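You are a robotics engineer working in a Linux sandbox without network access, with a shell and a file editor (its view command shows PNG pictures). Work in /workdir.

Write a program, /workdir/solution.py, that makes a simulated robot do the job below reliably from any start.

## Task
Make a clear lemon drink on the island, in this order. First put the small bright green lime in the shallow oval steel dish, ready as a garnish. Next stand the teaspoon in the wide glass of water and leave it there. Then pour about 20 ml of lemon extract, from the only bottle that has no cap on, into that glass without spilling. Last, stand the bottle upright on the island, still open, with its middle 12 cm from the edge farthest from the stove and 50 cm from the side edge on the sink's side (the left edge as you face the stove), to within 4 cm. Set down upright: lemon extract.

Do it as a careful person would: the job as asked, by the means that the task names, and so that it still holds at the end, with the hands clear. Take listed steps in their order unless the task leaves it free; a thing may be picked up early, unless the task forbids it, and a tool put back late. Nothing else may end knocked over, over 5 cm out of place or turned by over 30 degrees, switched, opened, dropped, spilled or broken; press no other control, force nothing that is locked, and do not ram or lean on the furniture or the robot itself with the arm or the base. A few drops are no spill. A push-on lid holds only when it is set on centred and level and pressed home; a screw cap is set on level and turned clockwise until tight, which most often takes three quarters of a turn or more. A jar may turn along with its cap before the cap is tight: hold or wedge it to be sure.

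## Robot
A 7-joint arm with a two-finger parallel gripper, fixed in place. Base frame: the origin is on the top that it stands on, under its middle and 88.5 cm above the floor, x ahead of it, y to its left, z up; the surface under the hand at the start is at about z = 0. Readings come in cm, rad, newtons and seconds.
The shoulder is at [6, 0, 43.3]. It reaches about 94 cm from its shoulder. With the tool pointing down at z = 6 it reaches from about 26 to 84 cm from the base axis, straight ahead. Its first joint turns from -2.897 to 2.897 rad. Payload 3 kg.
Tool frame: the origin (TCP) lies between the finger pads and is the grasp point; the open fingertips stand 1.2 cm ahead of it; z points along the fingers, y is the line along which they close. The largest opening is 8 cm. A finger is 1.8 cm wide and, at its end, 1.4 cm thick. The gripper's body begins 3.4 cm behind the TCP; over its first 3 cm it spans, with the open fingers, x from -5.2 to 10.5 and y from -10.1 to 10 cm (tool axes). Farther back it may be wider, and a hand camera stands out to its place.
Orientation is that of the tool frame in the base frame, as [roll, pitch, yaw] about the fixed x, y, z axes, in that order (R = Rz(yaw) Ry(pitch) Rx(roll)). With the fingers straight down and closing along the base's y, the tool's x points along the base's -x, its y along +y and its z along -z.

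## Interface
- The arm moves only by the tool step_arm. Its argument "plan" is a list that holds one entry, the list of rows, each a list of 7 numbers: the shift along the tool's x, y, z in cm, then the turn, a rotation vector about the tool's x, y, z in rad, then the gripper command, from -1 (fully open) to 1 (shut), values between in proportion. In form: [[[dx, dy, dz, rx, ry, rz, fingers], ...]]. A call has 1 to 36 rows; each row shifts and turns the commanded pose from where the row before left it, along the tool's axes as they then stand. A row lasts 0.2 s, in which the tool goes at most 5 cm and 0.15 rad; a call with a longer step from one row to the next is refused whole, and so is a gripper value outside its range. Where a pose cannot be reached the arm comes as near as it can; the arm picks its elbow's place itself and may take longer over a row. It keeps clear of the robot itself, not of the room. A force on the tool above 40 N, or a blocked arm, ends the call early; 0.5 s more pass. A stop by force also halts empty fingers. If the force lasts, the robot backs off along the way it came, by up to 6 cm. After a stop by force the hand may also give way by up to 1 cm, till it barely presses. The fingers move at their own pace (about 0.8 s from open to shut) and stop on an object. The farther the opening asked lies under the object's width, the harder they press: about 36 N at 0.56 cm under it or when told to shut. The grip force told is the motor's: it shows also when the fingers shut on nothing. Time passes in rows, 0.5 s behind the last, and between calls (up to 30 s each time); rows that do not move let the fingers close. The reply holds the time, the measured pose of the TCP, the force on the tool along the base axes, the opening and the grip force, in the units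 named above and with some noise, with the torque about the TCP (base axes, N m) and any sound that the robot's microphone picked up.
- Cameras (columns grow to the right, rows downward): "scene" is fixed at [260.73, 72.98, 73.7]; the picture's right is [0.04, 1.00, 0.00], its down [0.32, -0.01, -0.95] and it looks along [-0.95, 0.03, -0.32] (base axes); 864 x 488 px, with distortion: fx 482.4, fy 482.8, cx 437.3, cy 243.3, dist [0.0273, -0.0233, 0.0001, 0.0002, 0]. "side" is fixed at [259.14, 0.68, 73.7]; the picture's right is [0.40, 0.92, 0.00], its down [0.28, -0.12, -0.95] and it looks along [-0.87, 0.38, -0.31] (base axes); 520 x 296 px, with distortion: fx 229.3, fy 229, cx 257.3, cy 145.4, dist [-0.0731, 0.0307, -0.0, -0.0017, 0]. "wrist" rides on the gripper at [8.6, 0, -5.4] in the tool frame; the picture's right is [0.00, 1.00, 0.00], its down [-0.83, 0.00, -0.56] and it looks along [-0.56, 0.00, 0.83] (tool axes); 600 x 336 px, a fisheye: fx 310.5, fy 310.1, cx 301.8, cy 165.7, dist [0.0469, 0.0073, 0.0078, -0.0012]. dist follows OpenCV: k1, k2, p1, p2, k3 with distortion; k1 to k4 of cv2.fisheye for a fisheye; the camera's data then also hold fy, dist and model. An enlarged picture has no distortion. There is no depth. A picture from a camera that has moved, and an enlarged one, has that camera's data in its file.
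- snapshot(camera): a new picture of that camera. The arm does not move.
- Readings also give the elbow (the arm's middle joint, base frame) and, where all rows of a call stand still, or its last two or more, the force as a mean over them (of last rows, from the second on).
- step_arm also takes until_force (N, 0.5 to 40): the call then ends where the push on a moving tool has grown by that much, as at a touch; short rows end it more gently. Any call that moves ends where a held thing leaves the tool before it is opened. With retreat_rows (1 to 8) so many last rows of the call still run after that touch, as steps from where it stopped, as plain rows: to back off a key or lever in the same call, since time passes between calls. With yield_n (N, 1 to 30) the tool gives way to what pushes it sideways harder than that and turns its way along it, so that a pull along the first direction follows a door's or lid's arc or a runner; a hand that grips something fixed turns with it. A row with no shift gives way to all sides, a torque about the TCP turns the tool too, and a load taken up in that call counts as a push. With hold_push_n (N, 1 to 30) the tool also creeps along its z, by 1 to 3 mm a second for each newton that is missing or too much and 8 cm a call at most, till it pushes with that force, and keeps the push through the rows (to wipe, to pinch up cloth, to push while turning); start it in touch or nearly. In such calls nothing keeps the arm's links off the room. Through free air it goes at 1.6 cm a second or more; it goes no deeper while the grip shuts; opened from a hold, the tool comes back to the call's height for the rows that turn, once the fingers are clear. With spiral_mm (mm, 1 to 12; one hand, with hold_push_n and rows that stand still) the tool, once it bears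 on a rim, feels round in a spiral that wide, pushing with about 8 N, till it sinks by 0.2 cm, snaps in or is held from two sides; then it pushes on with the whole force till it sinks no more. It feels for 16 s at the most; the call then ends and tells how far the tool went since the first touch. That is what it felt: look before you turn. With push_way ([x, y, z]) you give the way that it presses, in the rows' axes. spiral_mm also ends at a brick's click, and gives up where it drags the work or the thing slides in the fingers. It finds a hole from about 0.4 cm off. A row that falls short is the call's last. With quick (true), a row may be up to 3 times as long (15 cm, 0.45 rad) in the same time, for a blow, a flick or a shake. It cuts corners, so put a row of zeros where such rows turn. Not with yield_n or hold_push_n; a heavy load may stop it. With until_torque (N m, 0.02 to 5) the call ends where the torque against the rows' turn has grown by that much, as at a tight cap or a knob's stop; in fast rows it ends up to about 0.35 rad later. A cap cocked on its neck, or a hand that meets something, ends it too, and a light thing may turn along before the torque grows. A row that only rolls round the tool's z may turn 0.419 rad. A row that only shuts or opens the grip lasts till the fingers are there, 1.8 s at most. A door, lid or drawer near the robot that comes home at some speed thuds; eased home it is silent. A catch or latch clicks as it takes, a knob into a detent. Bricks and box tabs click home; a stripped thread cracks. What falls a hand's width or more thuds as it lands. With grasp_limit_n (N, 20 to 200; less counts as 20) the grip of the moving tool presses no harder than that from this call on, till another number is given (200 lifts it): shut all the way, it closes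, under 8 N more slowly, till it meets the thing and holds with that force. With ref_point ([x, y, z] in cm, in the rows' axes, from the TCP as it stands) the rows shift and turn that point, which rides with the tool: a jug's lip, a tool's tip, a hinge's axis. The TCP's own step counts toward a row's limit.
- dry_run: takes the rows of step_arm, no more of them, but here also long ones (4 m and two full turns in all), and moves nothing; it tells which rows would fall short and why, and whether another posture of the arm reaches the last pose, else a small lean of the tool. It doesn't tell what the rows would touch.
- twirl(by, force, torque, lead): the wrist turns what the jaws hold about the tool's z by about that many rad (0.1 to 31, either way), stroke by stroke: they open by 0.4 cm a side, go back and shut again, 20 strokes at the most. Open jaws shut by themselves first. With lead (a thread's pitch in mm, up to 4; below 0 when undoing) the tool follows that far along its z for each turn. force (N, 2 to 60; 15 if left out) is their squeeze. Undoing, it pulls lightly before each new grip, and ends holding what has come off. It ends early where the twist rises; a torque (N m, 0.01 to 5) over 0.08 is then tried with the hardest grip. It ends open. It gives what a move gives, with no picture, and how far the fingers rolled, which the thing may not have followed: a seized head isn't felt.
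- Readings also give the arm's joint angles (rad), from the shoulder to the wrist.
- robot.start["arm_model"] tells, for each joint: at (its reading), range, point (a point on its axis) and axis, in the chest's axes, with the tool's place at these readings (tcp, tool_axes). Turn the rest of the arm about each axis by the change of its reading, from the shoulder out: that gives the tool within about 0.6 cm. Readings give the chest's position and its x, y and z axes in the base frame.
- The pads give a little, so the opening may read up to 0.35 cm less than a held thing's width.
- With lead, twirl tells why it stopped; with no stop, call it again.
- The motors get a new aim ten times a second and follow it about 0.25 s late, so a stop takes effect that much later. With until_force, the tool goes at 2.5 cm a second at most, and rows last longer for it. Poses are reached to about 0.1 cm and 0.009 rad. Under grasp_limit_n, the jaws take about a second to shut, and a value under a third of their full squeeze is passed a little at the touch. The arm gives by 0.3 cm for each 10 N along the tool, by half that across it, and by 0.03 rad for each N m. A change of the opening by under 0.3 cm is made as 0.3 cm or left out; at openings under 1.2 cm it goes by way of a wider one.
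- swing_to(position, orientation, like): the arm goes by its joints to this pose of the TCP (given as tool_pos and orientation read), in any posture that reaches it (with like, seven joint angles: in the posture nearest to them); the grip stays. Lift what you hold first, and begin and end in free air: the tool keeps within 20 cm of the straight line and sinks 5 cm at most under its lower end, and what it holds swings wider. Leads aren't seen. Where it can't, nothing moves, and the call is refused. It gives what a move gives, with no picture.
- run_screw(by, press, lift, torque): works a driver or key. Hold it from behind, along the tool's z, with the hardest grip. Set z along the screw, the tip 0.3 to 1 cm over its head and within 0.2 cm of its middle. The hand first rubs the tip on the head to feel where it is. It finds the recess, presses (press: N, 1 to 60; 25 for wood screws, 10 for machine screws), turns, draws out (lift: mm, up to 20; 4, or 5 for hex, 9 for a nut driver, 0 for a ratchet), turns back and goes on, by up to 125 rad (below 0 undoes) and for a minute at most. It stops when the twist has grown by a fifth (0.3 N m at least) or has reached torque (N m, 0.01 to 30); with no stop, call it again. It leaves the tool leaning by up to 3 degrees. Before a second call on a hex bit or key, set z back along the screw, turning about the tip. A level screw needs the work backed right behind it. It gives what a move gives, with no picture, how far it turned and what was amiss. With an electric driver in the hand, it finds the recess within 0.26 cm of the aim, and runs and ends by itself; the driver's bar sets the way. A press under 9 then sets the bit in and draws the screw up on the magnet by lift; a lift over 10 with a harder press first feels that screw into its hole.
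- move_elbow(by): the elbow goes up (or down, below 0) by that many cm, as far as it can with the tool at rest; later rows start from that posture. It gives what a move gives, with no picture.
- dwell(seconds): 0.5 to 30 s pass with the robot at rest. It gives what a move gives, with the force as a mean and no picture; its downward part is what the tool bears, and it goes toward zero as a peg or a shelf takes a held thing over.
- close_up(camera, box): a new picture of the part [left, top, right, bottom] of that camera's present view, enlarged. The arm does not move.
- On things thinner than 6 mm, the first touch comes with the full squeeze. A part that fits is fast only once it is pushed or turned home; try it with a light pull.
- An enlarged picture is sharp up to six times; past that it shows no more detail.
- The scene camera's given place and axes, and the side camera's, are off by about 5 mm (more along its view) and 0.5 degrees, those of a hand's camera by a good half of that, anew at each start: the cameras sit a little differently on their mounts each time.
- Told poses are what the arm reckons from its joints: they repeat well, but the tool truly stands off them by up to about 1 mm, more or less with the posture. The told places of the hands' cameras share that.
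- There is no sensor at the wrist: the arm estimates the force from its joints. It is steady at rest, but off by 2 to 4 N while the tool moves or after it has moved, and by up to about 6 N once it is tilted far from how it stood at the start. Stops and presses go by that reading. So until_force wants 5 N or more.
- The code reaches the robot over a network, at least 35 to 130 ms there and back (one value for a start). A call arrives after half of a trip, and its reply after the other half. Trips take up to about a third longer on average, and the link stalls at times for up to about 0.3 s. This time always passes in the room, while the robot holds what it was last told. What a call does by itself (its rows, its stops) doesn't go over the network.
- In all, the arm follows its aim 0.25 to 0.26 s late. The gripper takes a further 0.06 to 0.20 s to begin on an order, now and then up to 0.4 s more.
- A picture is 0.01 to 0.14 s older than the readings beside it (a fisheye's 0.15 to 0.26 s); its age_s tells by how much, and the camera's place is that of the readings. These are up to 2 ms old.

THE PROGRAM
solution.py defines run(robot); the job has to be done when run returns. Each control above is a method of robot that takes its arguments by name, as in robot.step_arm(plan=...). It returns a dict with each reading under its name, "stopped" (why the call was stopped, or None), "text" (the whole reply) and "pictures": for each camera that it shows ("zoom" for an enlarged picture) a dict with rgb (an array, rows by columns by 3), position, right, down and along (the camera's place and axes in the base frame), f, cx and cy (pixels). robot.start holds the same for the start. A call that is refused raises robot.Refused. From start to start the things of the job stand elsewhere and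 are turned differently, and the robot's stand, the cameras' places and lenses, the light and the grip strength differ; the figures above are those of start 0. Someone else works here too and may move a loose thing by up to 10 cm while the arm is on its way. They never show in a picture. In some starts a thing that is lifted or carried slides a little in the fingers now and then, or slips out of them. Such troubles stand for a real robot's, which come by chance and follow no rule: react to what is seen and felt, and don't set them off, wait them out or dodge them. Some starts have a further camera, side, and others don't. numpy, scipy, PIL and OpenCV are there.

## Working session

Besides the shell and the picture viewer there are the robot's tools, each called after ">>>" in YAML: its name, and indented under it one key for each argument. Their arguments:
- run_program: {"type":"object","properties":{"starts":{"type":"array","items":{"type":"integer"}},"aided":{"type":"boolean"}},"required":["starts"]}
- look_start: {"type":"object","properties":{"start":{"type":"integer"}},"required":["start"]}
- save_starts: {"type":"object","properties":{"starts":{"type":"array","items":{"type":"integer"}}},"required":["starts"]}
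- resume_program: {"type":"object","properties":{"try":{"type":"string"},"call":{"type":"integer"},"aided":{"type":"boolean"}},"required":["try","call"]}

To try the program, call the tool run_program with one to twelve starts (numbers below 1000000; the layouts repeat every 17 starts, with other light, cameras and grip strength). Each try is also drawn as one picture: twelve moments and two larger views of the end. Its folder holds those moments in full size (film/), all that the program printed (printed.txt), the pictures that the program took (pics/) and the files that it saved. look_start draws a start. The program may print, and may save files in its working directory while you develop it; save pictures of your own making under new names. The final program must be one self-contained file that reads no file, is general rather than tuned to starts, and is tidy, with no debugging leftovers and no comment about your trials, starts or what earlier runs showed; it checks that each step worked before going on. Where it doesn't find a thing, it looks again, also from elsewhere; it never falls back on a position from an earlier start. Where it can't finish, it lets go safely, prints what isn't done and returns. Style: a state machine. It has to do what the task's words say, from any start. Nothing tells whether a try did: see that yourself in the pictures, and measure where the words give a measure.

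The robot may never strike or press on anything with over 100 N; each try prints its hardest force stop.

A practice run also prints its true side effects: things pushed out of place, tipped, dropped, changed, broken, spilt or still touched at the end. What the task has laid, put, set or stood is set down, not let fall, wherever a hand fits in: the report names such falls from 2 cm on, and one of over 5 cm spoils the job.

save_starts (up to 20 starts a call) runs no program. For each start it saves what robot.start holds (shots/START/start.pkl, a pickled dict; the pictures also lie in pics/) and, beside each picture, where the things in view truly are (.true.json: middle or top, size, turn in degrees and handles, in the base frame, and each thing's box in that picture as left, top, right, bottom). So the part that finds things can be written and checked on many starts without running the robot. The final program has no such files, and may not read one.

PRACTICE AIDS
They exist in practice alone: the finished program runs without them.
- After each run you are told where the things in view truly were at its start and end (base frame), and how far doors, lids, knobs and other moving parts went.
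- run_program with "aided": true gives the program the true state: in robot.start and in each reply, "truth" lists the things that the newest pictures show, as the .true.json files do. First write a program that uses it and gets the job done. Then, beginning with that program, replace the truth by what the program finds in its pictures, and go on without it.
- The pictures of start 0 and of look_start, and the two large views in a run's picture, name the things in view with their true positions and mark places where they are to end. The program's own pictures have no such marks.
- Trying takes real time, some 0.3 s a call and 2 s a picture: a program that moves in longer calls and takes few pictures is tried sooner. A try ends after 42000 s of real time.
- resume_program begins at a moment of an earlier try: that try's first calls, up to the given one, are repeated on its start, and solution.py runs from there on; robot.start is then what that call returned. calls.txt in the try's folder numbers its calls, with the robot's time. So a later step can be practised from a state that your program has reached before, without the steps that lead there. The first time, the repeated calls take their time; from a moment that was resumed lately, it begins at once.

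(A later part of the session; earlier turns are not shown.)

```bash
cd /workdir && cat src/d_plan.py src/z_debug.py
```

```text
# ---------------------------------------------------------------- keeping clear

HAND_BALLS = np.array(
    [(0, y, -5.5, 2.15) for y in np.linspace(-8.2, 8.2, 11)]
    + [(0, y, -8.0, 3.0) for y in np.linspace(-7.4, 7.4, 7)]
    + [(x, y, -4.4, 1.0) for x in (-1, 1) for y in (-9.3, 9.3)]
    + [(0, 0, z, 4.9) for z in (-14, -17.5, -21, -25)]
    + [(-3.5, 0, -6.0, 2.1), (-3.5, 0, -8.0, 2.1), (8.9, 0, -5.7, 2.4), (6.0, 0, -8.0, 1.3),
       (-4.2, -4.2, -13.0, 3.0), (0, 8.0, -11.5, 2.0)])

SLIDE = 3.0  # how far a held thing may sink in the fingers unnoticed


def finger_balls(opening):
    return np.array([(0, side * (opening / 2 + out), z, radius) for side in (-1, 1)
                     for out, z, radius in ((0.7, 0.3, 0.95), (1.3, -1.2, 1.1), (1.7, -2.6, 1.2))])


class World:
    """Where the things of the job are, and how far any point is from what stands on the island."""

    def __init__(self):
        self.island = None
        self.things = {}
        self.grid = self.heights = self.field = None

    def cylinders(self, name):
        """Upright cylinders (x, y, radius, top) that cover a thing."""
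        xy, angle, _ = self.things[name]
        along = bearing(angle)[:2]
        if name == "lime":
            return [(*xy, 2.7, LIME_HEIGHT + DISH_FLOOR)]
        if name == "dish":
            return [(*(xy + k * along), radius, DISH_HEIGHT) for k, radius in ((-3, 3.7), (0, 4.55), (3, 3.7))]
        if name == "spoon":
            return [(*(xy + k * along), 1.5 if k > 3 else 0.8, 1.4) for k in np.linspace(-6.2, 5.6, 9)]
        if name == "standing spoon":
            xy = self.things["glass"].xy
            return [(x, y, 0.7, z + 0.5) for x, y, z in handle_line(xy, angle, 0.55, np.linspace(-1, 4.2, 5))]
        if name == "glass":
            return [(*xy, GLASS_RADIUS, GLASS_HEIGHT)]
        return [(*xy, BOTTLE_RADIUS, BOTTLE_SHOULDER + 0.5), (*xy, NECK_RADIUS + 0.1, BOTTLE_HEIGHT)]

    def map(self, views):
        """Notes what else stands about: bottles and a small glass by their shapes, the rest by its outline."""
        island = self.island
        self.grid = Grid(island.corner - 2, island.corner + [116, 76], 0.5)
        known = [cylinder for name in self.things for cylinder in self.cylinders(name)]
        fine = Grid(island.corner, island.corner + [100, 55], 0.2)
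        for x, y, radius, _ in known:
            fine.free &= ~fine.near((x, y), radius + 1.0)
        others = [(*seen.xy, radius, top) for seen in bottle_outlines(views, fine) if seen.score > 0.4
                  for radius, top in ((BOTTLE_RADIUS, BOTTLE_SHOULDER + 1.0), (CAP_RADIUS, BOTTLE_HEIGHT + 0.5))]
        heights = height_map(views, self.grid, known + others) * (island.inset(self.grid.at(0)) > 1.0)
        self.heights = flatten_caps(heights, self.grid.cell)
        self.add(others)
        fine.free = self.distance(fine.at(0.5)) > 1.5
        small = find_glass(views, fine, SMALL_GLASS_RADIUS, SMALL_GLASS_HEIGHT)
        if small.score > 0.17:
            self.add([(*small.xy, SMALL_GLASS_RADIUS, SMALL_GLASS_HEIGHT)])

    def add(self, cylinders):
        cell = self.grid.cell
        for x, y, radius, top in cylinders:
            self.heights = np.maximum(self.heights, top * self.grid.near((x, y), radius + 0.3))
        free = np.arange(0, 32, cell)[:, None, None] >= np.pad(self.heights, 1)
        self.field = ndimage.distance_transform_edt(free, sampling=cell).astype(np.float32) - cell / 2

    def distance(self, points, ignore=()):
        if self.field is None:
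            return points[..., 2] - TALLEST
        cells = np.stack([points[..., 2], points[..., 1] - self.grid.low[1], points[..., 0] - self.grid.low[0]])
        cells = cells / self.grid.cell + np.reshape([0, 1, 1], (3,) + (1,) * (points.ndim - 1))
        inside = np.clip(cells.T, 0, np.array(self.field.shape) - 1).T
        nearest = np.hypot(ndimage.map_coordinates(self.field, inside, order=1),
                           np.linalg.norm(cells - inside, axis=0) * self.grid.cell)
        nearest[ndimage.map_coordinates(self.field, inside, order=0) < 0] = -0.5
        for name in set(self.things) - set(ignore):
            for x, y, radius, top in self.cylinders(name):
                out, over = np.hypot(points[..., 0] - x, points[..., 1] - y) - radius, points[..., 2] - top
                gap = np.hypot(np.maximum(out, 0), np.maximum(over, 0)) + np.minimum(np.maximum(out, over), 0)
                nearest = np.minimum(nearest, gap)
        return nearest


# One way to do a step: what it costs as such, its legs, and what the step needs to know of it.
Option = namedtuple("Option", "cost legs detail", defaults=(None,))
Plan = namedtuple("Plan", "cost legs detail posture gap")


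class Planner:
    """Picks among options the one that the arm runs easily and with room to spare."""

    BATCH = 40

    def __init__(self, arm, world):
        self.arm, self.world = arm, world

    @staticmethod
    def crowding(gap):
        return 0.5 * np.maximum(3.0 - gap, 0) + 4 * np.maximum(1.5 - gap, 0) + 20 * np.maximum(0.6 - gap, 0)

    def hand_gap(self, places, frames, opening, target, receiver):
        """Least room round the hand. It may touch the target; what it holds may near the receiver."""
        def gap(balls, ignore, drop=0.0):
            centres = places[:, None] + balls[:, :3] @ frames.transpose(0, 2, 1) - drop * UP
            return self.world.distance(centres, ignore) - balls[:, 3], centres[..., 2] - balls[:, 3]

        room, height = gap(HAND_BALLS, [target])
        gaps = [room.min(), height.min() + 0.8]
        low = [name for name in ("dish", "spoon") if name == receiver]
        gaps.append(gap(finger_balls(opening), [target, *low])[0].min() + 0.5)
        if self.arm.load:
            gaps.append(gap(self.arm.load.balls, [target, receiver])[0].min() + 0.5)
            gaps.append(gap(self.arm.load.balls, [target, receiver], SLIDE)[0].min() + 1.0)
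        return min(gaps)

    def exposure(self, places, frames, ignore):
        """How far the load travels over spots where it would not land on the bare top."""
        if not self.arm.load:
            return 0.0
        below = (places + frames @ self.arm.load.balls[:, :3].mean(0)) * [1, 1, 0]
        room = np.minimum(self.world.distance(below + 0.5 * UP, ignore), self.world.island.inset(below))
        return np.linalg.norm(np.diff(below, axis=0), axis=1) @ ramp(room[1:], 5.0, 1.0)

    def arm_gap(self, postures):
        """Least room round the wrist, the forearm and the elbow."""
        _, _, points, axes = self.arm.kinematics.forward(postures)
        elbow, wrist, aside = points[:, 3], points[:, 5], axes[:, 5]
        centres = np.stack([wrist, wrist + 7 * aside, 0.7 * wrist + 0.3 * elbow + 6 * aside,
                            0.4 * wrist + 0.6 * elbow, elbow], 1)
        return (np.minimum(self.world.distance(centres), centres[..., 2]) - [7, 6.5, 6, 7.5, 10]).min(1)

    def arm_cost(self, paths, swung):
        """Follows the paths with the arm's model; gives their costs and first postures."""
        model = self.arm.kinematics
        longest = max(len(places) for places, _ in paths)
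        places, frames = (np.array([part[np.minimum(np.arange(longest), len(part) - 1)] for part in parts])
                          for parts in zip(*paths))
        first = model.natural(places[:, 0], frames[:, 0]) if swung else np.tile(self.arm.joints, (len(paths), 1))
        least = 0.0 if swung else min(0.0, self.arm_gap(first)[0] - 0.3)
        q, strain, miss, gap = first, 0, 0, np.inf
        for k in range(longest):
            q, missed, J = model.solve(q, places[:, k], frames[:, k], 3, relax=0.02)
            strain, miss = np.maximum(strain, model.strain(q, J)), np.maximum(miss, missed)
            gap = np.minimum(gap, self.arm_gap(q))
        return np.where((miss < 0.4) & (gap > least), strain + self.crowding(gap), np.inf), first

    def rank(self, options, target=None, receiver=None, opening=None, swung=False):
        """The best few plans. If swung, the arm is free to take any posture at the first leg's end."""
        options = [option for option in sorted(options, key=lambda option: option.cost)
                   if not any(self.arm.kinematics.too_far(leg.p, leg.R) for leg in option.legs)]
        opening = self.arm.opening if opening is None else opening
        p, R, _ = self.arm.pose
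        least = 0.0 if swung else min(0.0, self.hand_gap(p[None], R[None], opening, target, receiver) - 0.3)
        plans, waiting = [], []
        while True:
            best = plans[0].cost if plans else np.inf
            for option in options[:4 * self.BATCH]:
                if option.cost < best:
                    start = option.legs[0] if swung else self.arm.pose
                    path = trace(start, option.legs, 1.5, 0.12)
                    gap = self.hand_gap(*path, opening, target, receiver)
                    if gap > least:
                        cost = option.cost + self.crowding(gap) + 0.1 * self.exposure(*path, [target, receiver])
                        waiting.append((cost, gap, start, option))
            del options[:4 * self.BATCH]
            waiting = sorted((entry for entry in waiting if entry[0] < best), key=lambda entry: entry[0])
            if not waiting and not (options and options[0].cost < best):
                return plans[:6]
            batch, waiting = waiting[:self.BATCH], waiting[self.BATCH:]
            if batch:
                costs, postures = self.arm_cost([trace(start, option.legs, 5.0, 0.25)
                                                 for _, _, start, option in batch], swung)
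                plans += [Plan(cost + extra, option.legs, option.detail, posture, gap)
                          for (cost, gap, _, option), extra, posture in zip(batch, costs, postures) if extra < np.inf]
                plans.sort(key=lambda plan: plan.cost)

    def choose(self, options, what, **context):
        """The best plan that the robot, too, finds in reach from where it stands."""
        for plan in self.rank(options, **context):
            if self.arm.reaches(plan.legs):
                return plan
        raise Trouble(f"no clear way to {what}")




# ================= development only
import pickle, time, traceback
np.set_printoptions(precision=2, suppress=True, linewidth=170)
_log = open('log.txt', 'w', buffering=1); _print = print
def print(*a, **k): _print(*a, **k, file=_log)
_N = {'lime': 'lime', 'steel spoon rest': 'dish', 'teaspoon': 'spoon', 'tasting glass': 'glass', 'lemon extract bottle': 'bottle'}
PEEK = False
class Spy:
    def __init__(s, r):
        s.r = r; s.start = r.start; s.Refused = r.Refused; s.T = {}; s.n = 0; s.clock = 0; s.job = None; s.e = 9; s.dt = 0; s.see(r.start)
    def see(s, rep, quiet=False):
        s.clock = rep.get('clock', s.clock)
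        if not rep.get('pictures'): return
        for t in rep.get('truth', []):
            if 'centre' not in t: continue
            n = _N.get(t['name'], t['name'])
            if n in ('avocado', 'orange', 'tomato', 'lemon'): n += str(np.round(np.array(t['centre'][:2]) / 3))
            old = s.T.get(n); s.T[n] = t
            held = s.job and s.job.arm.load and s.job.arm.load.name == n
            if held:
                p, R, _ = s.job.arm.pose
                L = s.job.arm.load; c = (np.array(t['centre']) - p) @ R; e = (c - L.p) @ L.R - [0, 0, {'lime': 2.3, 'spoon': 0.7, 'bottle': 5.35}[n]]
                tl = math.degrees(math.acos(min(1, (R @ L.R)[2, 2])))
                if np.linalg.norm(e - s.e) > 0.25 or abs(t['tilt'] - tl - s.dt) > 2: print(f"      [held #{s.n} t={s.clock} {n} off (own axes) {e} tilt {t['tilt']} vs {tl:.0f} open {s.job.arm.opening}]"); s.e = e; s.dt = t['tilt'] - tl
                if 'wrist' in rep['pictures']: pickle.dump(dict(cam=rep['pictures']['wrist'], pose=(p, R), load=tuple(L), truth=t, opening=s.job.arm.opening), open(f'held_{s.n:03d}_{n}.pkl', 'wb'))
            elif old and np.linalg.norm(np.subtract(old['centre'], t['centre'])) > 0.25:
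                print(f"      [TRUTH t={s.clock} {n}: {old['centre']} -> {t['centre']} yaw {t['yaw']} tilt {t['tilt']}]")
    def __getattr__(s, name):
        f = getattr(s.r, name)
        def call(**kw):
            s.n += 1
            rep = f(**kw); s.see(rep, quiet=False)
            if PEEK and name == 'step_arm' and s.job.arm.load and rep['opening'] > 0.2 and len(kw['plan'][0]) > 3: s.job.arm.note(rep); s.r.dwell(seconds=0.5); s.n += 1; s.snapshot(camera='wrist')
            if rep.get('stopped') and 'as was asked' not in rep['stopped']: print(f"      [call {s.n} {name} stopped: {rep['stopped'][:90]} at {rep['tool_pos']} F {rep['ft_force']}]")
            for l in rep['text'].split('\n'):
                if 'sound' in l or 'heard' in l or 'microphone' in l: print('      [', l, ']')
            if name == 'dry_run' and 'every row is in reach' not in rep['text']: print('      [dry]', rep['text'][:300].replace('\n', ' | '))
            return rep
        return call
    def zoom(s, P, half):
        c = s.start['pictures'].get('scene') if s.start.get('pictures') else None
        if c is None: c = s.start.setdefault('pictures', {})['scene'] = s.snapshot(camera='scene')['pictures']['scene']
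        d = np.asarray(P) - c['position']; z = d @ c['along']; u = c['cx'] + c['f'] * (d @ c['right']) / z; v = c['cy'] + c['f'] * (d @ c['down']) / z; h = half * c['f'] / z
        H, W = c['rgb'].shape[:2]
        try: return s.close_up(camera='scene', box=[int(max(0, u - h)), int(max(0, v - h)), int(min(W, u + h)), int(min(H, v + h))])['pictures']['zoom']
        except s.Refused: return None
def _wrap(cls, name, after=None, before=None):
    f = getattr(cls, name)
    def g(self, *a, **k):
        if before: before(self, *a, **k)
        t = time.process_time(); r = f(self, *a, **k)
        if after: after(self, r, time.process_time() - t, *a, **k)
        return r
    setattr(cls, name, g)
def _err(job, n):
    t = job.robot.T.get(n); x = job.world.things[n]
    o = f"{n} {x.xy} a{math.degrees(x.angle):.0f} s{x.score:.2f}"
    if t: o += f" err {x.xy - t['centre'][:2]} {(math.degrees(x.angle) - t['yaw'] + 90) % 180 - 90 if x.angle else 0:.0f}"
    return o
def _state(n):
    def before(job):
        print(f"== {n} call {job.robot.n} t={job.robot.clock}")
        try: pickle.dump(dict(world=job.world, island=job.world.island, load=job.arm.load and tuple(job.arm.load), done=job.done, joints=job.arm.joints, pose=tuple(job.arm.pose), opening=job.arm.opening, grip=job.arm.grip) | dict(world=None, island=job.world.island and vars(job.world.island), things={k: tuple(v) for k, v in job.world.things.items()}, heights=getattr(job.world, 'heights', None)), open(f'state_{job.robot.n:03d}_{n}.pkl', 'wb'))
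        except Exception as e: print('nopickle', e)
    _wrap(Job, n, before=before)
_wrap(Job, 'calibrate', after=lambda job, r, t: print('   mount', job.arm.mount_error[:3], np.degrees(job.arm.mount_error[3:])))
for _n in ('survey pick_lime place_lime check_lime pick_spoon place_spoon check_spoon pick_bottle pour place_bottle check_bottle set_aside clear_hand').split(): _state(_n)
_wrap(Job, 'survey', after=lambda job, r, t: print('   corner', job.world.island.corner, f'cpu {t:.0f}', '\n   ' + '\n   '.join(_err(job, n) for n in job.world.things)))
_wrap(Job, 'sight', after=lambda job, r, t, n: print(f'   sight #{job.robot.n}', _err(job, n), f'shift {r:.2f}'))
_wrap(Job, 'check_spoon', after=lambda job, r, t: print('   ', _err(job, 'standing spoon'), job.robot.T.get('spoon')))
_wrap(Job, 'shut', after=lambda job, r, t, *a: print('   gripped', job.arm.load.width, job.arm.load.p))
def _ranked(pl, r, t, options, **k):
    if not r: print('   plan: none', len(options)); return
    p = r[0]
    if len(p.legs) < 3: return
    e = p.legs[2]
    print(f"   plan of {len(options)} cpu {t:.1f}: cost {p.cost:.2f} gap {p.gap:.1f} head {math.degrees(wrap(heading_of(e.R))):.0f} pitch {math.degrees(pitch_of(e.R)):.0f} z {p.legs[1].p[2]:.0f} twist {math.degrees(sum(l.twist for l in p.legs)):.0f} legs {len(p.legs)} detail {np.round(np.degrees(p.detail)) if p.detail is not None and not isinstance(p.detail, Sighting) else p.detail}")
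_wrap(Planner, 'rank', after=_ranked)
_wrap(Arm, 'feel', after=lambda arm, r, t, leg, step: print(f'   feel short {r:.2f} at {arm.pose.p}'))
def _watch(name, show):
    f = globals()[name]
    def g(*a):
        r = f(*a); print('   ' + show(r, *a)); return r
    globals()[name] = g
_watch('water_between', lambda r, a, b: f'tilt {math.degrees(JOB.tilt):.1f} level {b:.3f} poured {r:.1f}')
_watch('same_grip', lambda r, a, b: '' if r else 'SWAYED poured')
_watch('height_error', lambda r, v, xy: f'height error {r:.2f} water {xy}')
_watch('outline_fit', lambda r, v, fr, c, sh: f'outline #{JOB.robot.n} n{len(c)} best {r.max():.2f} at {sh[r.argmax()]} in place {r[sh[:, 2] > -0.9].max():.2f}')
def run(robot):
    global JOB
    spy = Spy(robot); JOB = job = spy.job = Job(spy)
    job.run()
    print('END', spy.n, spy.clock, sorted(job.done)); _print('END', sorted(job.done), {k: v for k, v in job.visits.items() if v > 1})
```

```bash
cd /workdir && sed -n 1,300p src/e_job.py
```

```text
# ---------------------------------------------------------------- the moves

HOVER = 27.0
LIME_GRIP_HEIGHT = 2.9
SPOON_OPENING = 3.6
BOTTLE_GRIP_HEIGHT, BOTTLE_GRIP_BACK = 4.5, 0.1
POUR_READY, POUR_FIRST, POUR_LIMIT = np.radians([56, 79, 108])
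SWAY = 0.08  # how far the bottle may turn in the fingers when it slides
MOST_ML_PER_RAD = 250.0  # a little more than the bottle gives when it is tilted further


def high_above(xy, shoulder):
    """The pose that looks down on a place, or as near to it as the arm gets at ease."""
    R = tool_frame(math.pi, math.radians(70 if xy[0] < 40 else 82))
    p = point(xy, 45.0) - R @ CAMERA_PLACE
    out = p[:2] - 12 * R[:2, 2] - shoulder[:2]
    p[:2] += out * (np.clip(np.linalg.norm(out), 32, 70) / np.linalg.norm(out) - 1)
    return Leg(p, R)


def lime_grip(lime, turn, pitch):
    """As for each grip: a pose high above, one close by, both with the thing in view, and the way in."""
    R, grip = tool_frame(lime.angle + turn, pitch), point(lime.xy, LIME_GRIP_HEIGHT)
    near = grip - 6.0 * R[:, 2] + 2.0 * UP
    return [Leg(point(near, HOVER), R), Leg(near, R), Leg(grip, R)]


def spoon_grip(spoon, along, turn, pitch):
    """The lower corners of the fingertips come down to the top on both sides of the handle."""
    R = tool_frame(spoon.angle + turn, pitch)
    near = aimed(R, point(spoon.xy, 0), 19.0)
    grip = point(spoon.xy, 0.1) + along * bearing(spoon.angle) - R @ [-0.9, 0, 1.2]
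    return [Leg(point(near, HOVER), R), Leg(near, R), Leg(grip + 3.0 * UP, R), Leg(grip, R)]


def bottle_grip(bottle, heading, pitch, back):
    R = tool_frame(heading, pitch)
    grip = point(bottle.xy, BOTTLE_GRIP_HEIGHT) - BOTTLE_GRIP_BACK * bearing(heading)
    return [Leg(point(grip, HOVER) - 14.0 * bearing(heading), R), Leg(grip - back * R[:, 2], R), Leg(grip, R)]


def spoon_in_glass(glass, load, lean_to, lean, roll):
    """The pose in which the held spoon leans in the glass, its tip just over the floor."""
    *tip, radius = BALLS["spoon"][-1]
    R = rotation((lean_to + math.pi) * UP) @ rotation([0, math.pi / 2 - lean, 0]) @ rotation([roll, 0, 0])
    return load.put(tip, point(glass.xy, GLASS_FLOOR + radius + 0.25) - 1.0 * bearing(lean_to), R)


def pour_pose(xy, load, heading, towards, tilt):
    """The pose in which the held bottle is tilted towards the glass at xy, its lip low over it."""
    tilts = np.radians([0, 30, 56, 70, 85])
    place = (point(xy, np.interp(tilt, tilts, [17.5, 16.2, 14.0, 12.9, 12.0]))
             - np.interp(tilt, tilts, [8.0, 4.0, 1.0, 0.8, 0.6]) * bearing(towards))
    lip = BOTTLE_HEIGHT * UP + NECK_RADIUS * bearing(towards - heading)
    return load.put(lip, place, rotation(tilt * bearing(towards + math.pi / 2)) @ rotation(heading * UP))


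def pour_ways():
    """Costs, headings of the hand and directions of the tilt."""
    return [(0.05 * abs(abs(aside) - 46), heading, heading + math.radians(aside))
            for heading in degrees(0, 360, 15) for aside in (-70, -58, -46, -34, 34, 46, 58, 70)]


def pour_legs(xy, load, heading, towards):
    return [pour_pose(xy, load, heading, towards, tilt) for tilt in np.radians([0, 30, 56, 70, 85, 98])]


def carries(start, end, heights, shoulder):
    """Costs and legs of ways from pose to pose: up, across at some height, and down.

    A hand that has to turn far may also do so close to the robot, facing it.
    """
    turn = wrap(heading_of(end.R) - heading_of(start.R))
    outward = [math.atan2(*(p - shoulder)[1::-1]) for p in (start.p, (start.p + end.p) / 2, end.p)]
    ways = []
    for height, twist in itertools.product(heights, (turn, turn - math.copysign(2 * math.pi, turn))):
        if abs(twist) > 5.2:
            continue
        cost = 0.12 * (height - heights[0]) + 0.35 * abs(twist)
        up = Leg(point(start.p, max(start.p[2], height)), start.R)
        over = Leg(point(end.p, max(end.p[2], height)), end.R, twist)
        ways.append((cost, [up, over, end]))
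        for azimuth in outward:
            part = (azimuth + math.pi - heading_of(start.R)) % math.copysign(2 * math.pi, twist)
            if abs(twist) > 1.2 and abs(part) < abs(twist):
                via = Leg(point(shoulder + 41.0 * bearing(azimuth), (up.p[2] + over.p[2]) / 2),
                          rotation(part * UP) @ start.R, part)
                ways.append((cost + 0.6, [up, via, over._replace(twist=twist - part), end]))
    return ways


# ---------------------------------------------------------------- the job

CARRY_HEIGHTS = {None: (20,), "lime": (7, 12, 19), "spoon": (7, 12, 18), "bottle": (8.5, 13, 21)}
STEPS = ("put the lime in the dish", "stand the spoon in the glass",
         "pour the extract", "stand the bottle in its place")


class Job:
    """The state machine. Each state is a method that gives the name of the next one."""

    MOST_VISITS = 12
    MOST_FAILURES = 2

    def __init__(self, robot):
        self.robot = robot
        self.arm = Arm(robot)
        self.world = World()
        self.planner = Planner(self.arm, self.world)
        self.done = set()
        self.first_level = None
        self.tilt = POUR_FIRST
        self.failures = 0
        self.visits = Counter()
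        self.misses = Counter()
        self.last_way = None

    def run(self):
        state = "calibrate"
        while state != "finished":
            self.visits[state] += 1
            if self.visits[state] > self.MOST_VISITS:
                self.give_up()
                break
            try:
                state = getattr(self, state)()
            except (Trouble, self.robot.Refused) as trouble:
                print(f"{state}: {trouble}")
                state = self.recover(state, trouble)
        for number, step in enumerate(STEPS):
            if number not in self.done:
                print("not done:", step)

    def next_step(self):
        for number, state in enumerate(("pick_lime", "pick_spoon", "pick_bottle", "pick_bottle")):
            if number not in self.done:
                return state
        return "finished"

    # Looking

    def look(self):
        return self.arm.look().compare_with_wood(self.world.island)

    def rise(self):
        if self.arm.pose.p[2] < HOVER - 1:
            self.arm.move([Leg(point(self.arm.pose.p, HOVER), self.arm.pose.R)])

    def tour(self, poses):
        """Views from those of the poses that the empty hand gets to."""
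        views = []
        for p, R, _ in poses:
            self.rise()
            try:
                self.arm.swing(Leg(p, R), self.arm.kinematics.natural(p[None], R[None])[0])
            except self.robot.Refused:
                continue
            views.append(self.arm.look())
        return views

    def overlook(self, places):
        return self.tour([high_above(xy, self.arm.kinematics.shoulder) for xy in places])

    def sight(self, name):
        """Looks for a thing round its last place, notes it, and gives how far it lies from there."""
        view, last = self.look(), self.world.things[name]
        if name == "bottle":
            seen, least = find_bottle_outline([view], last.xy), 0.3
        else:
            finder, least = FINDERS[name]
            grid = Grid.around(last.xy, 22.0, 0.12)
            grid.free = grid.near(last.xy, 13.0)
            seen = finder([view], grid)
        if seen.score < least:
            raise Trouble(f"the {name} does not show where it was")
        turned = wrap(seen.angle - last.angle) if name == "spoon" else wrap(2 * (seen.angle - last.angle)) / 2
        self.world.things[name] = seen._replace(angle=last.angle + turned)
        return np.linalg.norm(seen.xy - last.xy) + abs(turned) * (6.0 if name == "spoon" else 1.0)

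    def inspect(self, name, facing=None):
        """Brings the camera over a thing and sights it; tries other sides if it does not show."""
        load, tried = self.arm.load, []
        target = point(self.world.things[name].xy, {"glass": 7.0, "bottle": 5.0}.get(name, 2.0))
        while True:
            options = []
            for heading in degrees(0, 360, 15):
                shunned = sum(8 * (abs(wrap(heading - h)) < 0.9) for h in tried)
                shunned += 0 if facing is None else 3 * max(abs(wrap(heading - facing)) - 0.5, 0)
                for cost, end in self.look_poses(name, target, heading):
                    cost += shunned + 0.03 * np.linalg.norm(end.p - self.arm.pose.p)
                    options += [Option(cost + extra, legs, heading) for extra, legs in self.carries(end)]
            plan = self.planner.choose(options, f"look at the {name}", target=load and load.name)
            self.arm.move(plan.legs, self.pace())
            tried.append(plan.detail)
            try:
                return self.sight(name)
            except Trouble:
                if len(tried) == 3 or self.arm.load is not load:
                    raise

    def look_poses(self, name, target, heading):
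        """Costs and poses from which the target shows beside what the hand holds."""
        load = self.arm.load
        if not load:
            frames = [tool_frame(heading, math.radians(pitch)) for pitch in ((30, 88) if name == "bottle" else (62, 78))]
            return [(0.5 * k, Leg(aimed(R, target - 2.0 * R[:, 0], 32.0), R)) for k, R in enumerate(frames)]
        if load.name == "bottle":
            return [(0.1 * z, load.put(np.zeros(3), point(target, z) - back * bearing(heading), rotation(heading * UP)))
                    for z, back in ((7.0, 17.0), (11.0, 20.0), (17.0, 24.0))]
        frames = [tool_frame(heading, math.radians(pitch)) for pitch in (50, 65, 80)]
        shifts = [(0, -8.0, 0), (0, 8.0, 0)] if load.name == "spoon" else [(4.0, 0, 2.0)]
        return [(0.3 * k + 0.1 * far, Leg(aimed(R, target - R @ shift, far), R))
                for k, R in enumerate(frames) for shift in shifts for far in (22.0, 28.0)]

    def carries(self, end, heights=None):
        heights = heights or CARRY_HEIGHTS[self.arm.load and self.arm.load.name]
        return carries(self.arm.pose, end, heights, self.arm.kinematics.shoulder)

    def pace(self):
        return 0.55 if self.arm.load and self.arm.load.name == "bottle" else 0.9

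    # Taking and letting go

    def hover(self, name, grip, ways):
        """Swings over a thing for the best way to take it. Ways that ended in trouble cost more."""
        options = [Option(cost + self.misses[name, tuple(way)], grip(self.world.things[name], *way), tuple(way))
                   for cost, *way in ways]
        for plan in self.planner.rank(options, target=name, swung=True)[:3]:
            try:
                self.arm.swing(plan.legs[0], plan.posture)
            except self.robot.Refused:
                continue
            if self.arm.reaches(plan.legs[1:]):
                self.last_way = name, plan.detail
                return plan.detail
        raise Trouble(f"no clear way to take the {name}")

    def approach(self, name, grip, ways, opening):
        """Brings the open hand close to a thing, planning anew whenever the thing has moved."""
        for _ in range(4):
            self.rise()
            self.arm.fingers(opening)
            way = self.hover(name, grip, ways)
            if self.sight(name) < 1.2:
                self.arm.move(grip(self.world.things[name], *way)[1:2], 0.7)
                if self.sight(name) < 1.2:
                    return grip(self.world.things[name], *way)
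        raise Trouble(f"the {name} does not stay in its place")

    def shut(self, name, widths, force):
        """Grips the thing between the fingers, checks its width and lifts it off the top."""
        self.arm.fingers(0.0, grasp_limit_n=force)
        self.arm.wait(0.5)
        if not widths[0] < self.arm.opening < widths[1]:
            raise Trouble(f"the fingers did not shut on the {name}")
        self.arm.load = Load.taken(name, self.arm.opening, self.arm.pose, self.world.things[name])
        self.failures = 0
        self.arm.move([Leg(self.arm.pose.p + 4.0 * UP, self.arm.pose.R)], 0.3)

    def check_grip(self):
        load = self.arm.load
        if has_slid(self.arm.look(at_load=True), load.name, load.frame(self.arm.pose)):
            raise LooseGrip(f"the {load.name} has slid in the fingers")

    def lower(self, leg, margin):
        """Lowers the load until it stands; raises if it meets something too high."""
        near = Leg(leg.p + (margin + 0.5) * UP, leg.R)
        if self.arm.pose.p[2] < near.p[2] or self.arm.feel(near, 0.5) < 0.6:
            self.arm.feel(Leg(leg.p - 0.8 * UP, leg.R), 0.2)
        if self.arm.pose.p[2] > leg.p[2] + margin:
            self.arm.move([Leg(self.arm.pose.p + 3.0 * UP, leg.R)], 0.3)
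            raise Trouble("something is in the way below")

    def release(self, opening, away):
        self.arm.load = None
        self.arm.fingers(opening)
        self.arm.move(away, 0.4)

    def stand(self, spots, what):
        """Sets the load down as it was taken, at the best of the spots (cost, xy, heading)."""
        load, options = self.arm.load, []
        opening = min(FULL_OPENING, load.width + 3.5)
        for (cost, xy, heading), back in itertools.product(spots, (4.5, 1.5)):
            end = load.put(np.zeros(3), point(xy, 0), rotation(heading * UP))
            clear = end.p - back * end.R[:, 2]
            away = [Leg(clear, end.R), Leg(point(clear, 20.0), end.R)]
            options += [Option(cost + extra + 0.6 * (back < 2), legs + away, Sighting(xy, heading, 0.0))
                        for extra, legs in self.carries(end)]
        plan = self.planner.choose(options, what, target=load.name, opening=opening)
        self.arm.move(plan.legs[:-3], self.pace())
        self.lower(plan.legs[-3], SLIDE + 0.5)
        self.world.things[load.name] = plan.detail
        higher = self.arm.pose.p - plan.legs[-3].p
        self.release(opening, [Leg(leg.p + higher, leg.R) for leg in plan.legs[-2:]])

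    def put_aside(self):
        """Sets the load down on a free spot near the hand, where it is easy to take again."""
        load, spots = self.arm.load, []
        below = load.frame(self.arm.pose).p
        for xy in below[:2] + lattice(*[np.arange(-24, 25, 6.0)] * 2):
```

```bash
cd /workdir && sed -n 301,560p src/e_job.py; cat t46.py; cat /tmp/x_stream.py; cat dev/mk.py
```

```text
            out = xy - self.arm.kinematics.shoulder[:2]
            room = min(self.world.island.inset(xy), self.world.distance(point(xy, 1.0)[None], [load.name])[0])
            cost = (0.1 * np.linalg.norm(xy - below[:2]) + 0.3 * max(abs(np.linalg.norm(out) - 56) - 10, 0)
                    + 0.5 * max(13.0 - room, 0))
            for heading in degrees(0, 360, 20) if room > 4.0 else ():
                askew = abs(wrap(heading - math.atan2(out[1], out[0]))) if load.name == "spoon" else 0.0
                spots.append((cost + 3.0 * max(askew - 1.0, 0), xy, heading))
        self.stand(sorted(spots, key=lambda spot: spot[0])[:300], "set it aside")

    # States

    def calibrate(self):
        """Finds how the wrist camera really sits, from views of the top with the hand turned many ways."""
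        self.arm.fingers(FULL_OPENING)
        frames = [tool_frame(*np.radians(angles)) for angles in ((270, 70), (90, 70), (15, 35), (90, 30), (170, 40))]
        views = self.tour([Leg(aimed(R, point((45, -30), 0), 41.0 + 5.0 * R[2, 2]), R) for R in frames])
        views += self.overlook([(46, -34), (46, -14), (26, -14), (26, -34)])
        self.arm.mount_error = find_mount_error(views)
        return "survey"

    def survey(self):
        """Finds the island's corner, the five things and what else stands in the way."""
        self.rise()
        self.arm.fingers(FULL_OPENING)
        shift = 4.0 * bearing(2.4 * self.visits["survey"])[:2] * (self.visits["survey"] > 1)
        views = self.overlook(np.array([(8, -38), (-14, -52), (-10, -66), (12, -64)]) + shift)
        self.world.island = self.world.island or find_island(views)
        if not self.world.island:
            raise Trouble("the island's corner does not show")
        views += self.overlook([self.world.island.place(*spot) + shift for spot in (
            (40, 4), (60, 8), (76, 22), (74, 44), (56, 46), (54, 26), (36, 24), (36, 44))])
        for view in views:
            view.compare_with_wood(self.world.island)
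        grid = Grid(self.world.island.corner, self.world.island.corner + [112, 62], 0.2)
        self.world.things = find_things(views, grid)
        self.world.map(views)
        self.review()
        return self.next_step()

    def goal(self):
        return self.world.island.place(GOAL_FROM_SIDE, GOAL_FROM_FAR)

    def review(self):
        """Ticks off the steps whose result shows in the latest sightings."""
        things = self.world.things
        off = rotation(-things["dish"].angle * UP) @ point(things["lime"].xy - things["dish"].xy, 0)
        results = {0: np.linalg.norm(off[:2] / DISH_AXES) < 0.6,
                   1: "standing spoon" in things,
                   3: 2 in self.done and np.linalg.norm(things["bottle"].xy - self.goal()) < GOAL_TOLERANCE - 0.5}
        self.done = (self.done & {2}) | {number for number, holds in results.items() if holds}

    def pick_lime(self):
        ways = [(0.03 * abs(off) + 0.03 * abs(80 - pitch), math.radians(off + half), math.radians(pitch))
                for off in (0, -15, 15, -30, 30, -50, 50, 90) for half in (0, 180) for pitch in (90, 75, 60, 45)]
        legs = self.approach("lime", lime_grip, ways, FULL_OPENING)
        if self.arm.feel(legs[2], 0.35) > 0.6:
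            raise Trouble("the hand met something on its way to the lime")
        self.shut("lime", (3.8, 6.3), 25.0)
        return "place_lime"

    def place_lime(self):
        self.inspect("dish")
        dish, load = self.world.things["dish"], self.arm.load
        options = []
        out = dish.xy - self.arm.kinematics.shoulder[:2]
        outward, taken = math.atan2(out[1], out[0]), pitch_of(load.R.T)
        for heading, pitch, short in itertools.product(outward + degrees(0, 360, 15),
                                                       np.radians([46, 52, 60, 75, 90]), (0.0, 1.0, 1.8)):
            end = load.put(BALLS["lime"][0, :3], point(dish.xy, LIME_HEIGHT / 2 + DISH_FLOOR) - short * bearing(outward),
                           tool_frame(heading, pitch) @ load.R)
            cost = 2.3 * abs(pitch - taken) + 0.6 * abs(math.cos(heading - dish.angle)) + short ** 2
            options += [Option(cost + extra, legs) for extra, legs in self.carries(end)]
        plan = self.planner.choose(options, "reach the dish", target="lime", receiver="dish", opening=6.5)
        self.arm.move(plan.legs[:-1], self.pace())
        self.lower(plan.legs[-1], 2.0)
        self.world.things["lime"] = self.world.things["lime"]._replace(xy=dish.xy)
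        self.release(load.width + 1.8, [Leg(self.arm.pose.p + 7.0 * UP, self.arm.pose.R)])
        return "check_lime"

    def check_lime(self):
        self.arm.fingers(FULL_OPENING)
        self.inspect("dish")
        self.sight("lime")
        self.review()
        return self.next_step()

    def pick_spoon(self):
        """A spoon that can only be taken backwards is first laid down the other way round."""
        ways = [(0.05 * abs(pitch - 58), -3.6, 0.0, math.radians(pitch)) for pitch in (46, 52, 58, 64, 70, 76)]
        ways += [(8 + 0.05 * abs(pitch - 80) + 0.4 * abs(along + 1.5), along, math.pi, math.radians(pitch))
                 for pitch in (45, 52, 60, 70, 80, 90) for along in (-1.0, -2.3, -3.6)]
        _, near, above, grip = self.approach("spoon", spoon_grip, ways, SPOON_OPENING)
        self.arm.move([near, above, Leg(grip.p + 1.0 * UP, grip.R)], 0.4)
        self.arm.feel(Leg(grip.p - 0.5 * UP, grip.R), 0.1)
        if self.arm.pose.p[2] > grip.p[2] + 0.45:
            raise Trouble("the hand met something on its way to the spoon")
        self.arm.move([Leg(self.arm.pose.p + 0.05 * UP, grip.R)], 0.2)
        self.shut("spoon", (0.2, 1.8), 40.0)
        return "place_spoon" if self.arm.load.R[2, 0] > 0.1 else "set_aside"

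    def free_side(self):
        """The side of the glass where the spoon's handle is least in the way of the pour."""
        bottle, xy = self.world.things["bottle"], self.world.things["glass"].xy
        load = Load.taken("bottle", 2 * BOTTLE_RADIUS, bottle_grip(bottle, 0.0, math.radians(22), 0.0)[2], bottle)
        options = [Option(cost, pour_legs(xy, load, *way), way) for cost, *way in pour_ways()]
        plans = Planner(Arm(self.robot), self.world).rank(options, target="bottle", opening=4.6, swung=True)
        if not plans:
            raise Trouble("no clear way to pour")
        heading, towards = plans[0].detail
        return towards + math.copysign(math.pi / 2, heading - towards)

    def place_spoon(self):
        confirmed = self.inspect("glass") < 1.0 and self.failures > 0
        self.check_grip()
        side = self.free_side()
        glass, load = self.world.things["glass"], self.arm.load
        options = []
        for lean_to, lean, roll in itertools.product(side + degrees(-180, 180, 15), (20, 12), (0, -35, 35, -70, 70)):
            inside = spoon_in_glass(glass, load, lean_to, math.radians(lean), math.radians(roll))
            above = Leg(inside.p + (GLASS_HEIGHT + 1.2) * UP, inside.R)
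            away = Leg(inside.p - 3.0 * inside.R[:, 2] + 2.0 * UP, inside.R)
            cost = 2.5 * abs(wrap(lean_to - side)) + 0.02 * abs(roll) + 0.1 * (20 - lean)
            options += [Option(cost + extra, [*legs, inside, away], lean_to)
                        for extra, legs in self.carries(above, (above.p[2],))]
        plan = self.planner.choose(options, "reach the glass", target="spoon", receiver="glass", opening=2.4)
        *carry, inside, away = plan.legs
        self.arm.move(carry, 0.7)
        self.check_grip()
        if self.arm.feel(inside, 0.4) > 1.5 or not (confirmed or glass_stands_at(self.arm.look(), glass.xy)):
            self.arm.move([Leg(carry[-1].p, carry[-1].R)], 0.4)
            raise Trouble("the spoon did not go into the glass")
        del self.world.things["spoon"]
        self.world.things["standing spoon"] = Sighting(glass.xy, plan.detail, 0.0)
        self.release(2.4, [away, Leg(point(away.p, 22.0), away.R)])
        return "check_spoon"

    def check_spoon(self):
        self.arm.fingers(FULL_OPENING)
        self.inspect("glass")
        views = [self.look()]
        p, R, _ = self.arm.pose
        sidesteps = [Option(0.0, [Leg(p + shift * R[:, 1], R)]) for shift in (-9.0, 9.0)]
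        self.arm.move(self.planner.choose(sidesteps, "look at the spoon").legs)
        handle = find_standing_spoon([*views, self.look()], self.world.things["glass"].xy)
        if handle.score < HANDLE_SHOWS:
            raise Trouble("the spoon does not show in the glass")
        self.world.things["standing spoon"] = handle
        self.review()
        return self.next_step()

    def pick_bottle(self):
        ways = [(0.25 * abs(pitch - 21) + 0.3 * (7 - back), heading, math.radians(pitch), back)
                for heading in degrees(0, 360, 10) for pitch in (19, 23, 27) for back in (7.0, 5.0)]
        _, near, grip = self.approach("bottle", bottle_grip, ways, FULL_OPENING)
        self.arm.move([near], 0.4)
        if self.arm.feel(grip, 0.35) > 0.6:
            raise Trouble("the hand met something on its way to the bottle")
        self.shut("bottle", (4.2, 5.1), 200.0)
        self.tilt = max(POUR_FIRST, self.tilt - SWAY)
        return "place_bottle" if 2 in self.done else "pour"

    def plan_pour(self):
        options = []
        for cost, *way in pour_ways():
            upright, *tilted = pour_legs(self.world.things["glass"].xy, self.arm.load, *way)
            options += [Option(cost + extra, legs + tilted, way) for extra, legs in self.carries(upright)]
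        return self.planner.choose(options, "pour", target="bottle", receiver="glass")

    def pour(self):
        self.inspect("glass", facing=self.plan_pour().detail[0])
        self.check_grip()
        plan, xy, load = self.plan_pour(), self.world.things["glass"].xy, self.arm.load
        self.arm.move(plan.legs[:-5], self.pace())
        self.check_grip()
        upright, half_way, ready = pour_legs(xy, load, *plan.detail)[:3]
        self.arm.move([half_way, ready], 0.4)
        try:
            self.dose(xy, lambda tilt: pour_pose(xy, load, *plan.detail, tilt))
        finally:
            self.arm.move([ready, half_way, upright], 0.4)
        self.done.add(2)
        return "place_bottle"

    def dose(self, xy, pose):
        """Tilts a little further each time, and back to read the water's level, till the dose is in."""
        view = earlier = self.arm.look(2.0)
        error = height_error(view, find_water(view, xy))
        missing, slid_before = math.inf, False
        while True:
            level = find_water(view, xy, error)[2]
            self.first_level = self.first_level or level
            before, missing = missing, DOSE_ML - water_between(self.first_level, level)
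            if missing < 2.0:
                return
            if self.tilt > POUR_LIMIT:
                raise Trouble("the bottle gives no more")
            if not same_grip(earlier, view):
                if slid_before:
                    raise LooseGrip("the bottle keeps sliding in the fingers")
                self.tilt, slid_before = max(POUR_FIRST, self.tilt - SWAY), True
            nothing_came = before - missing < 0.7
            self.tilt += min(missing + 3.0 * nothing_came, DOSE_ML) / MOST_ML_PER_RAD
            way = [pose(tilt) for tilt in np.linspace(POUR_READY, self.tilt - 0.1, 4)]
            self.arm.move(way[1:], 0.45)
            self.arm.move([pose(self.tilt)], 0.1)
            self.arm.wait(3.0)
            self.arm.move(way[::-1], 0.45)
            earlier, view = view, self.arm.look(2.5)

    def place_bottle(self):
        spots = [(far * far, self.goal() + far * bearing(angle)[:2])
                 for far in (1.3, 2.4) for angle in degrees(0, 360, 45)]
        self.stand([(*spot, heading) for spot in [(0.0, self.goal()), *spots] for heading in degrees(0, 360, 15)],
                   "stand the bottle in its place")
        return "check_bottle"

    def check_bottle(self):
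        self.inspect("bottle")
        self.review()
        return self.next_step()

    def recover(self, state, trouble):
        """After trouble: tries the state again while the load is held well, else looks round anew."""
        self.failures += 1
        self.misses[self.last_way] += 1
        if not self.arm.load:
            return "clear_hand"
        held_well = not isinstance(trouble, LooseGrip) and not state.startswith("pick")
        return state if held_well and self.failures < self.MOST_FAILURES else "set_aside"

    def set_aside(self):
        self.put_aside()
        return "survey"

    def clear_hand(self):
        p, R, _ = self.arm.pose
        if p[2] < HOVER - 1:
            self.release(np.clip(self.arm.opening + 2.5, 2.4, FULL_OPENING), [Leg(p - 2.0 * R[:, 2] + 0.5 * UP, R)])
        return "survey"

    def give_up(self):
        """Leaves the hand empty and clear."""
        try:
            if self.arm.load:
                self.put_aside()
            self.rise()
        except (Trouble, self.robot.Refused) as trouble:
            print(f"giving up: {trouble}")


def run(robot):
    Job(robot).run()
import sys; sys.path.insert(0,'dev')
from mk import *
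import _all
w=World(); w.island=Island((-50,-50),0); w.grid=Grid((-50,-50),(50,50),.5); w.heights=np.zeros(w.grid.x.shape); w.add([]); w.things={'glass':Sighting(np.zeros(2),0,1)}
b=Sighting(np.array([30.,0]),0,1)
for pitch in (19,23,27):
  L=Load.taken('bottle',4.6,bottle_grip(b,0.,D(pitch),0)[2],b)
  for aside in (34,46,58,70):
    o=[]
    for t in (0,15,30,43,56,63,70,78,85,92,100):
        p,R,_=pour_pose(np.zeros(2),L,0.,D(aside),D(t))
        g=lambda B:(w.distance(p+B[:,:3]@R.T)-B[:,3]).min()
        o.append('%.1f/%.1f/%.1f'%(g(HAND_BALLS),g(finger_balls(4.6)),g(L.balls)))
    print(pitch,aside,' '.join(o))
for run in sorted(glob.glob('runs/01[346]_*')):
    lines=open(run+'/log.txt').read().split('\n'); P=picof(run)
    if not P: 
        continue
    for i,l in enumerate(lines):
        if 'height error' in l:
            n=[int(x.split('#')[1].split()[0]) for x in lines[:i] if 'n6 best' in x][-1]
            c=load(P[n]); 
            if os.path.exists(run+'/mount.npy'): c=remounted(c,np.load(run+'/mount.npy'))
            v=mkview(load(P[n]),4.6); v.cam=c; xy=np.array(true0(int(run.split('start')[1]))['tasting glass']['centre'][:2]) 
            r=[]
            old=_all.outline_fit
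            def spy(*a): s=old(*a); r.append(s.max()); return s
            _all.outline_fit=spy
            for off in ((0,0),(3,0),(0,3),(-3,0),(0,-3),(6,6),(-6,6),(-7,-5)): glass_stands_at(v,xy+off)
            _all.outline_fit=old
            print(run,n,np.array(r))
_w = Arm.wait
def _wait(self, seconds):
    if seconds == 3.0:
        for k in range(3):
            c = self.robot.snapshot(camera='wrist')['pictures']['wrist']
            z = self.robot.zoom(point(JOB.world.things['glass'].xy, 10), 12) if k == 0 else None
            pickle.dump(dict(cam=remounted(c, self.mount_error), zoom=z, pose=tuple(self.pose), load=tuple(self.load), glass=self.robot.T['glass'], xy=JOB.world.things['glass'].xy), open(f'stream_{self.robot.n:03d}.pkl', 'wb'))
        seconds = 2.5
    _w(self, seconds)
Arm.wait = _wait
import sys,glob,pickle,time,json,os
sys.path.insert(0,'/workdir/dev')
src=''.join(open(f'/workdir/src/{n}.py').read() for n in ('a_head','b_arm','c_see','d_plan','e_job') if os.path.exists(f'/workdir/src/{n}.py'))
open(f'/tmp/_all{os.getpid()}','w').write(src); os.system(f'cmp -s /tmp/_all{os.getpid()} /workdir/dev/_all.py || cp /tmp/_all{os.getpid()} /workdir/dev/_t{os.getpid()} && mv -f /workdir/dev/_t{os.getpid()} /workdir/dev/_all.py 2>/dev/null')
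from _all import *
import _all
D=math.radians
np.set_printoptions(precision=2,suppress=True,linewidth=170)
def load(path):
    path=path[:-4] if path.endswith('.png') else path
    c=json.load(open(path+'.json')); c={k:(np.array(v) if isinstance(v,list) else v) for k,v in c.items()}
    c['rgb']=cv2.imread(path+'.png')[...,::-1].copy(); return c
def draw(img,c,P,col=(255,0,255),s=1):
    for u in ((project(c,P)+0.5)*s-0.5).reshape(-1,2):
        if 0<=u[0]<img.shape[1]-1 and 0<=u[1]<img.shape[0]-1: img[int(round(u[1])),int(round(u[0]))]=col
def save(n,img): cv2.imwrite(n,np.ascontiguousarray(img[...,::-1]))
def toolpose(c):
    al,dn,rt=c['along'],c['down'],c['right']
    x=-0.56*al-0.83*dn; z=0.83*al-0.56*dn; R=np.column_stack([x,rt,z]); return c['position']-R@[8.6,0,-5.4],R
def mkview(c,w=8.0):
    p,R=toolpose(c); hid=[]
    for s in (-1,1):
        for lo,hi in (((-1.2,w/2-0.2,-1.2),(1.1,w/2+1.6,1.4)),((-1.3,w/2+0.2,-3.4),(1.2,w/2+2.8,-0.8))):
            hid.append(p+(box(lo,hi)*[1,s,1])@R.T)
    return View(c,hid)
def tile(ims,cols):
    h=max(i.shape[0] for i in ims); w=max(i.shape[1] for i in ims)
    ims=[np.pad(i,((0,h-i.shape[0]),(0,w-i.shape[1]),(0,0))) for i in ims]; ims+=[ims[0]*0]*(-len(ims)%cols)
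    return np.vstack([np.hstack(ims[k:k+cols]) for k in range(0,len(ims),cols)])
class Fake:
    Refused=KeyError
    def __init__(s,n=0): s.start=pickle.load(open(f'/workdir/shots/{n}/start.pkl','rb'))
    def dry_run(s,**k): return {'text':'every row is in reach'}
def restore(path,robot=None):
    S=pickle.load(open(path,'rb')); j=Job(robot or Fake(int(path.split('start')[1].split('/')[0])%17))
    w=j.world; w.island=j.island=Island((0,0),0); vars(j.island).update(S['island'])
    w.things={k:Sighting(*v) for k,v in S['things'].items()}; j.done=S['done']
    w.grid=Grid(j.island.corner-2,j.island.corner+[116,76],0.5); w.heights=S['heights']
    w.field=ndimage.distance_transform_edt(np.arange(0,32,0.5)[:,None,None]>=np.pad(w.heights,1),sampling=0.5).astype(np.float32)-0.25
    if robot is None: j.arm.joints=S['joints']; j.arm.pose=Leg(*S['pose']); j.arm.opening=S['opening']
    j.arm.grip=S['grip']
    if S['load']: j.arm.load=Load(*S['load'])
    return j
def surveys(run):
    """survey views of a debug run: groups of wrist pictures taken from z=45"""
    out=[];cur=[]
    for f in sorted(glob.glob(run+'/pics/*wrist.json'))[1:]:
        if abs(json.load(open(f))['position'][2]-45)<0.4:
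            cur.append(f[:-5])
            if len(cur)==12: out.append(cur); cur=[]
        else: cur=[]
    return out
def true0(n):
    return {t['name']:t for f in glob.glob(f'/workdir/shots/{n%17}/pics/*.true.json') for t in (lambda d:d['things'] if isinstance(d,dict) else d)(json.load(open(f)))}
def picof(run):
    """call number -> wrist picture (debug runs without extra scene pictures)"""
    calls=[int(l.split()[0]) for l in open(run+'/calls.txt') if l.split()[-1]=='snapshot']
    pics=[f[:-5] for f in sorted(glob.glob(run+'/pics/*wrist.json'),key=lambda f:int(os.path.basename(f).split('_')[0]))[1:]]
    return dict(zip(calls,pics)) if len(calls)==len(pics) else None
```

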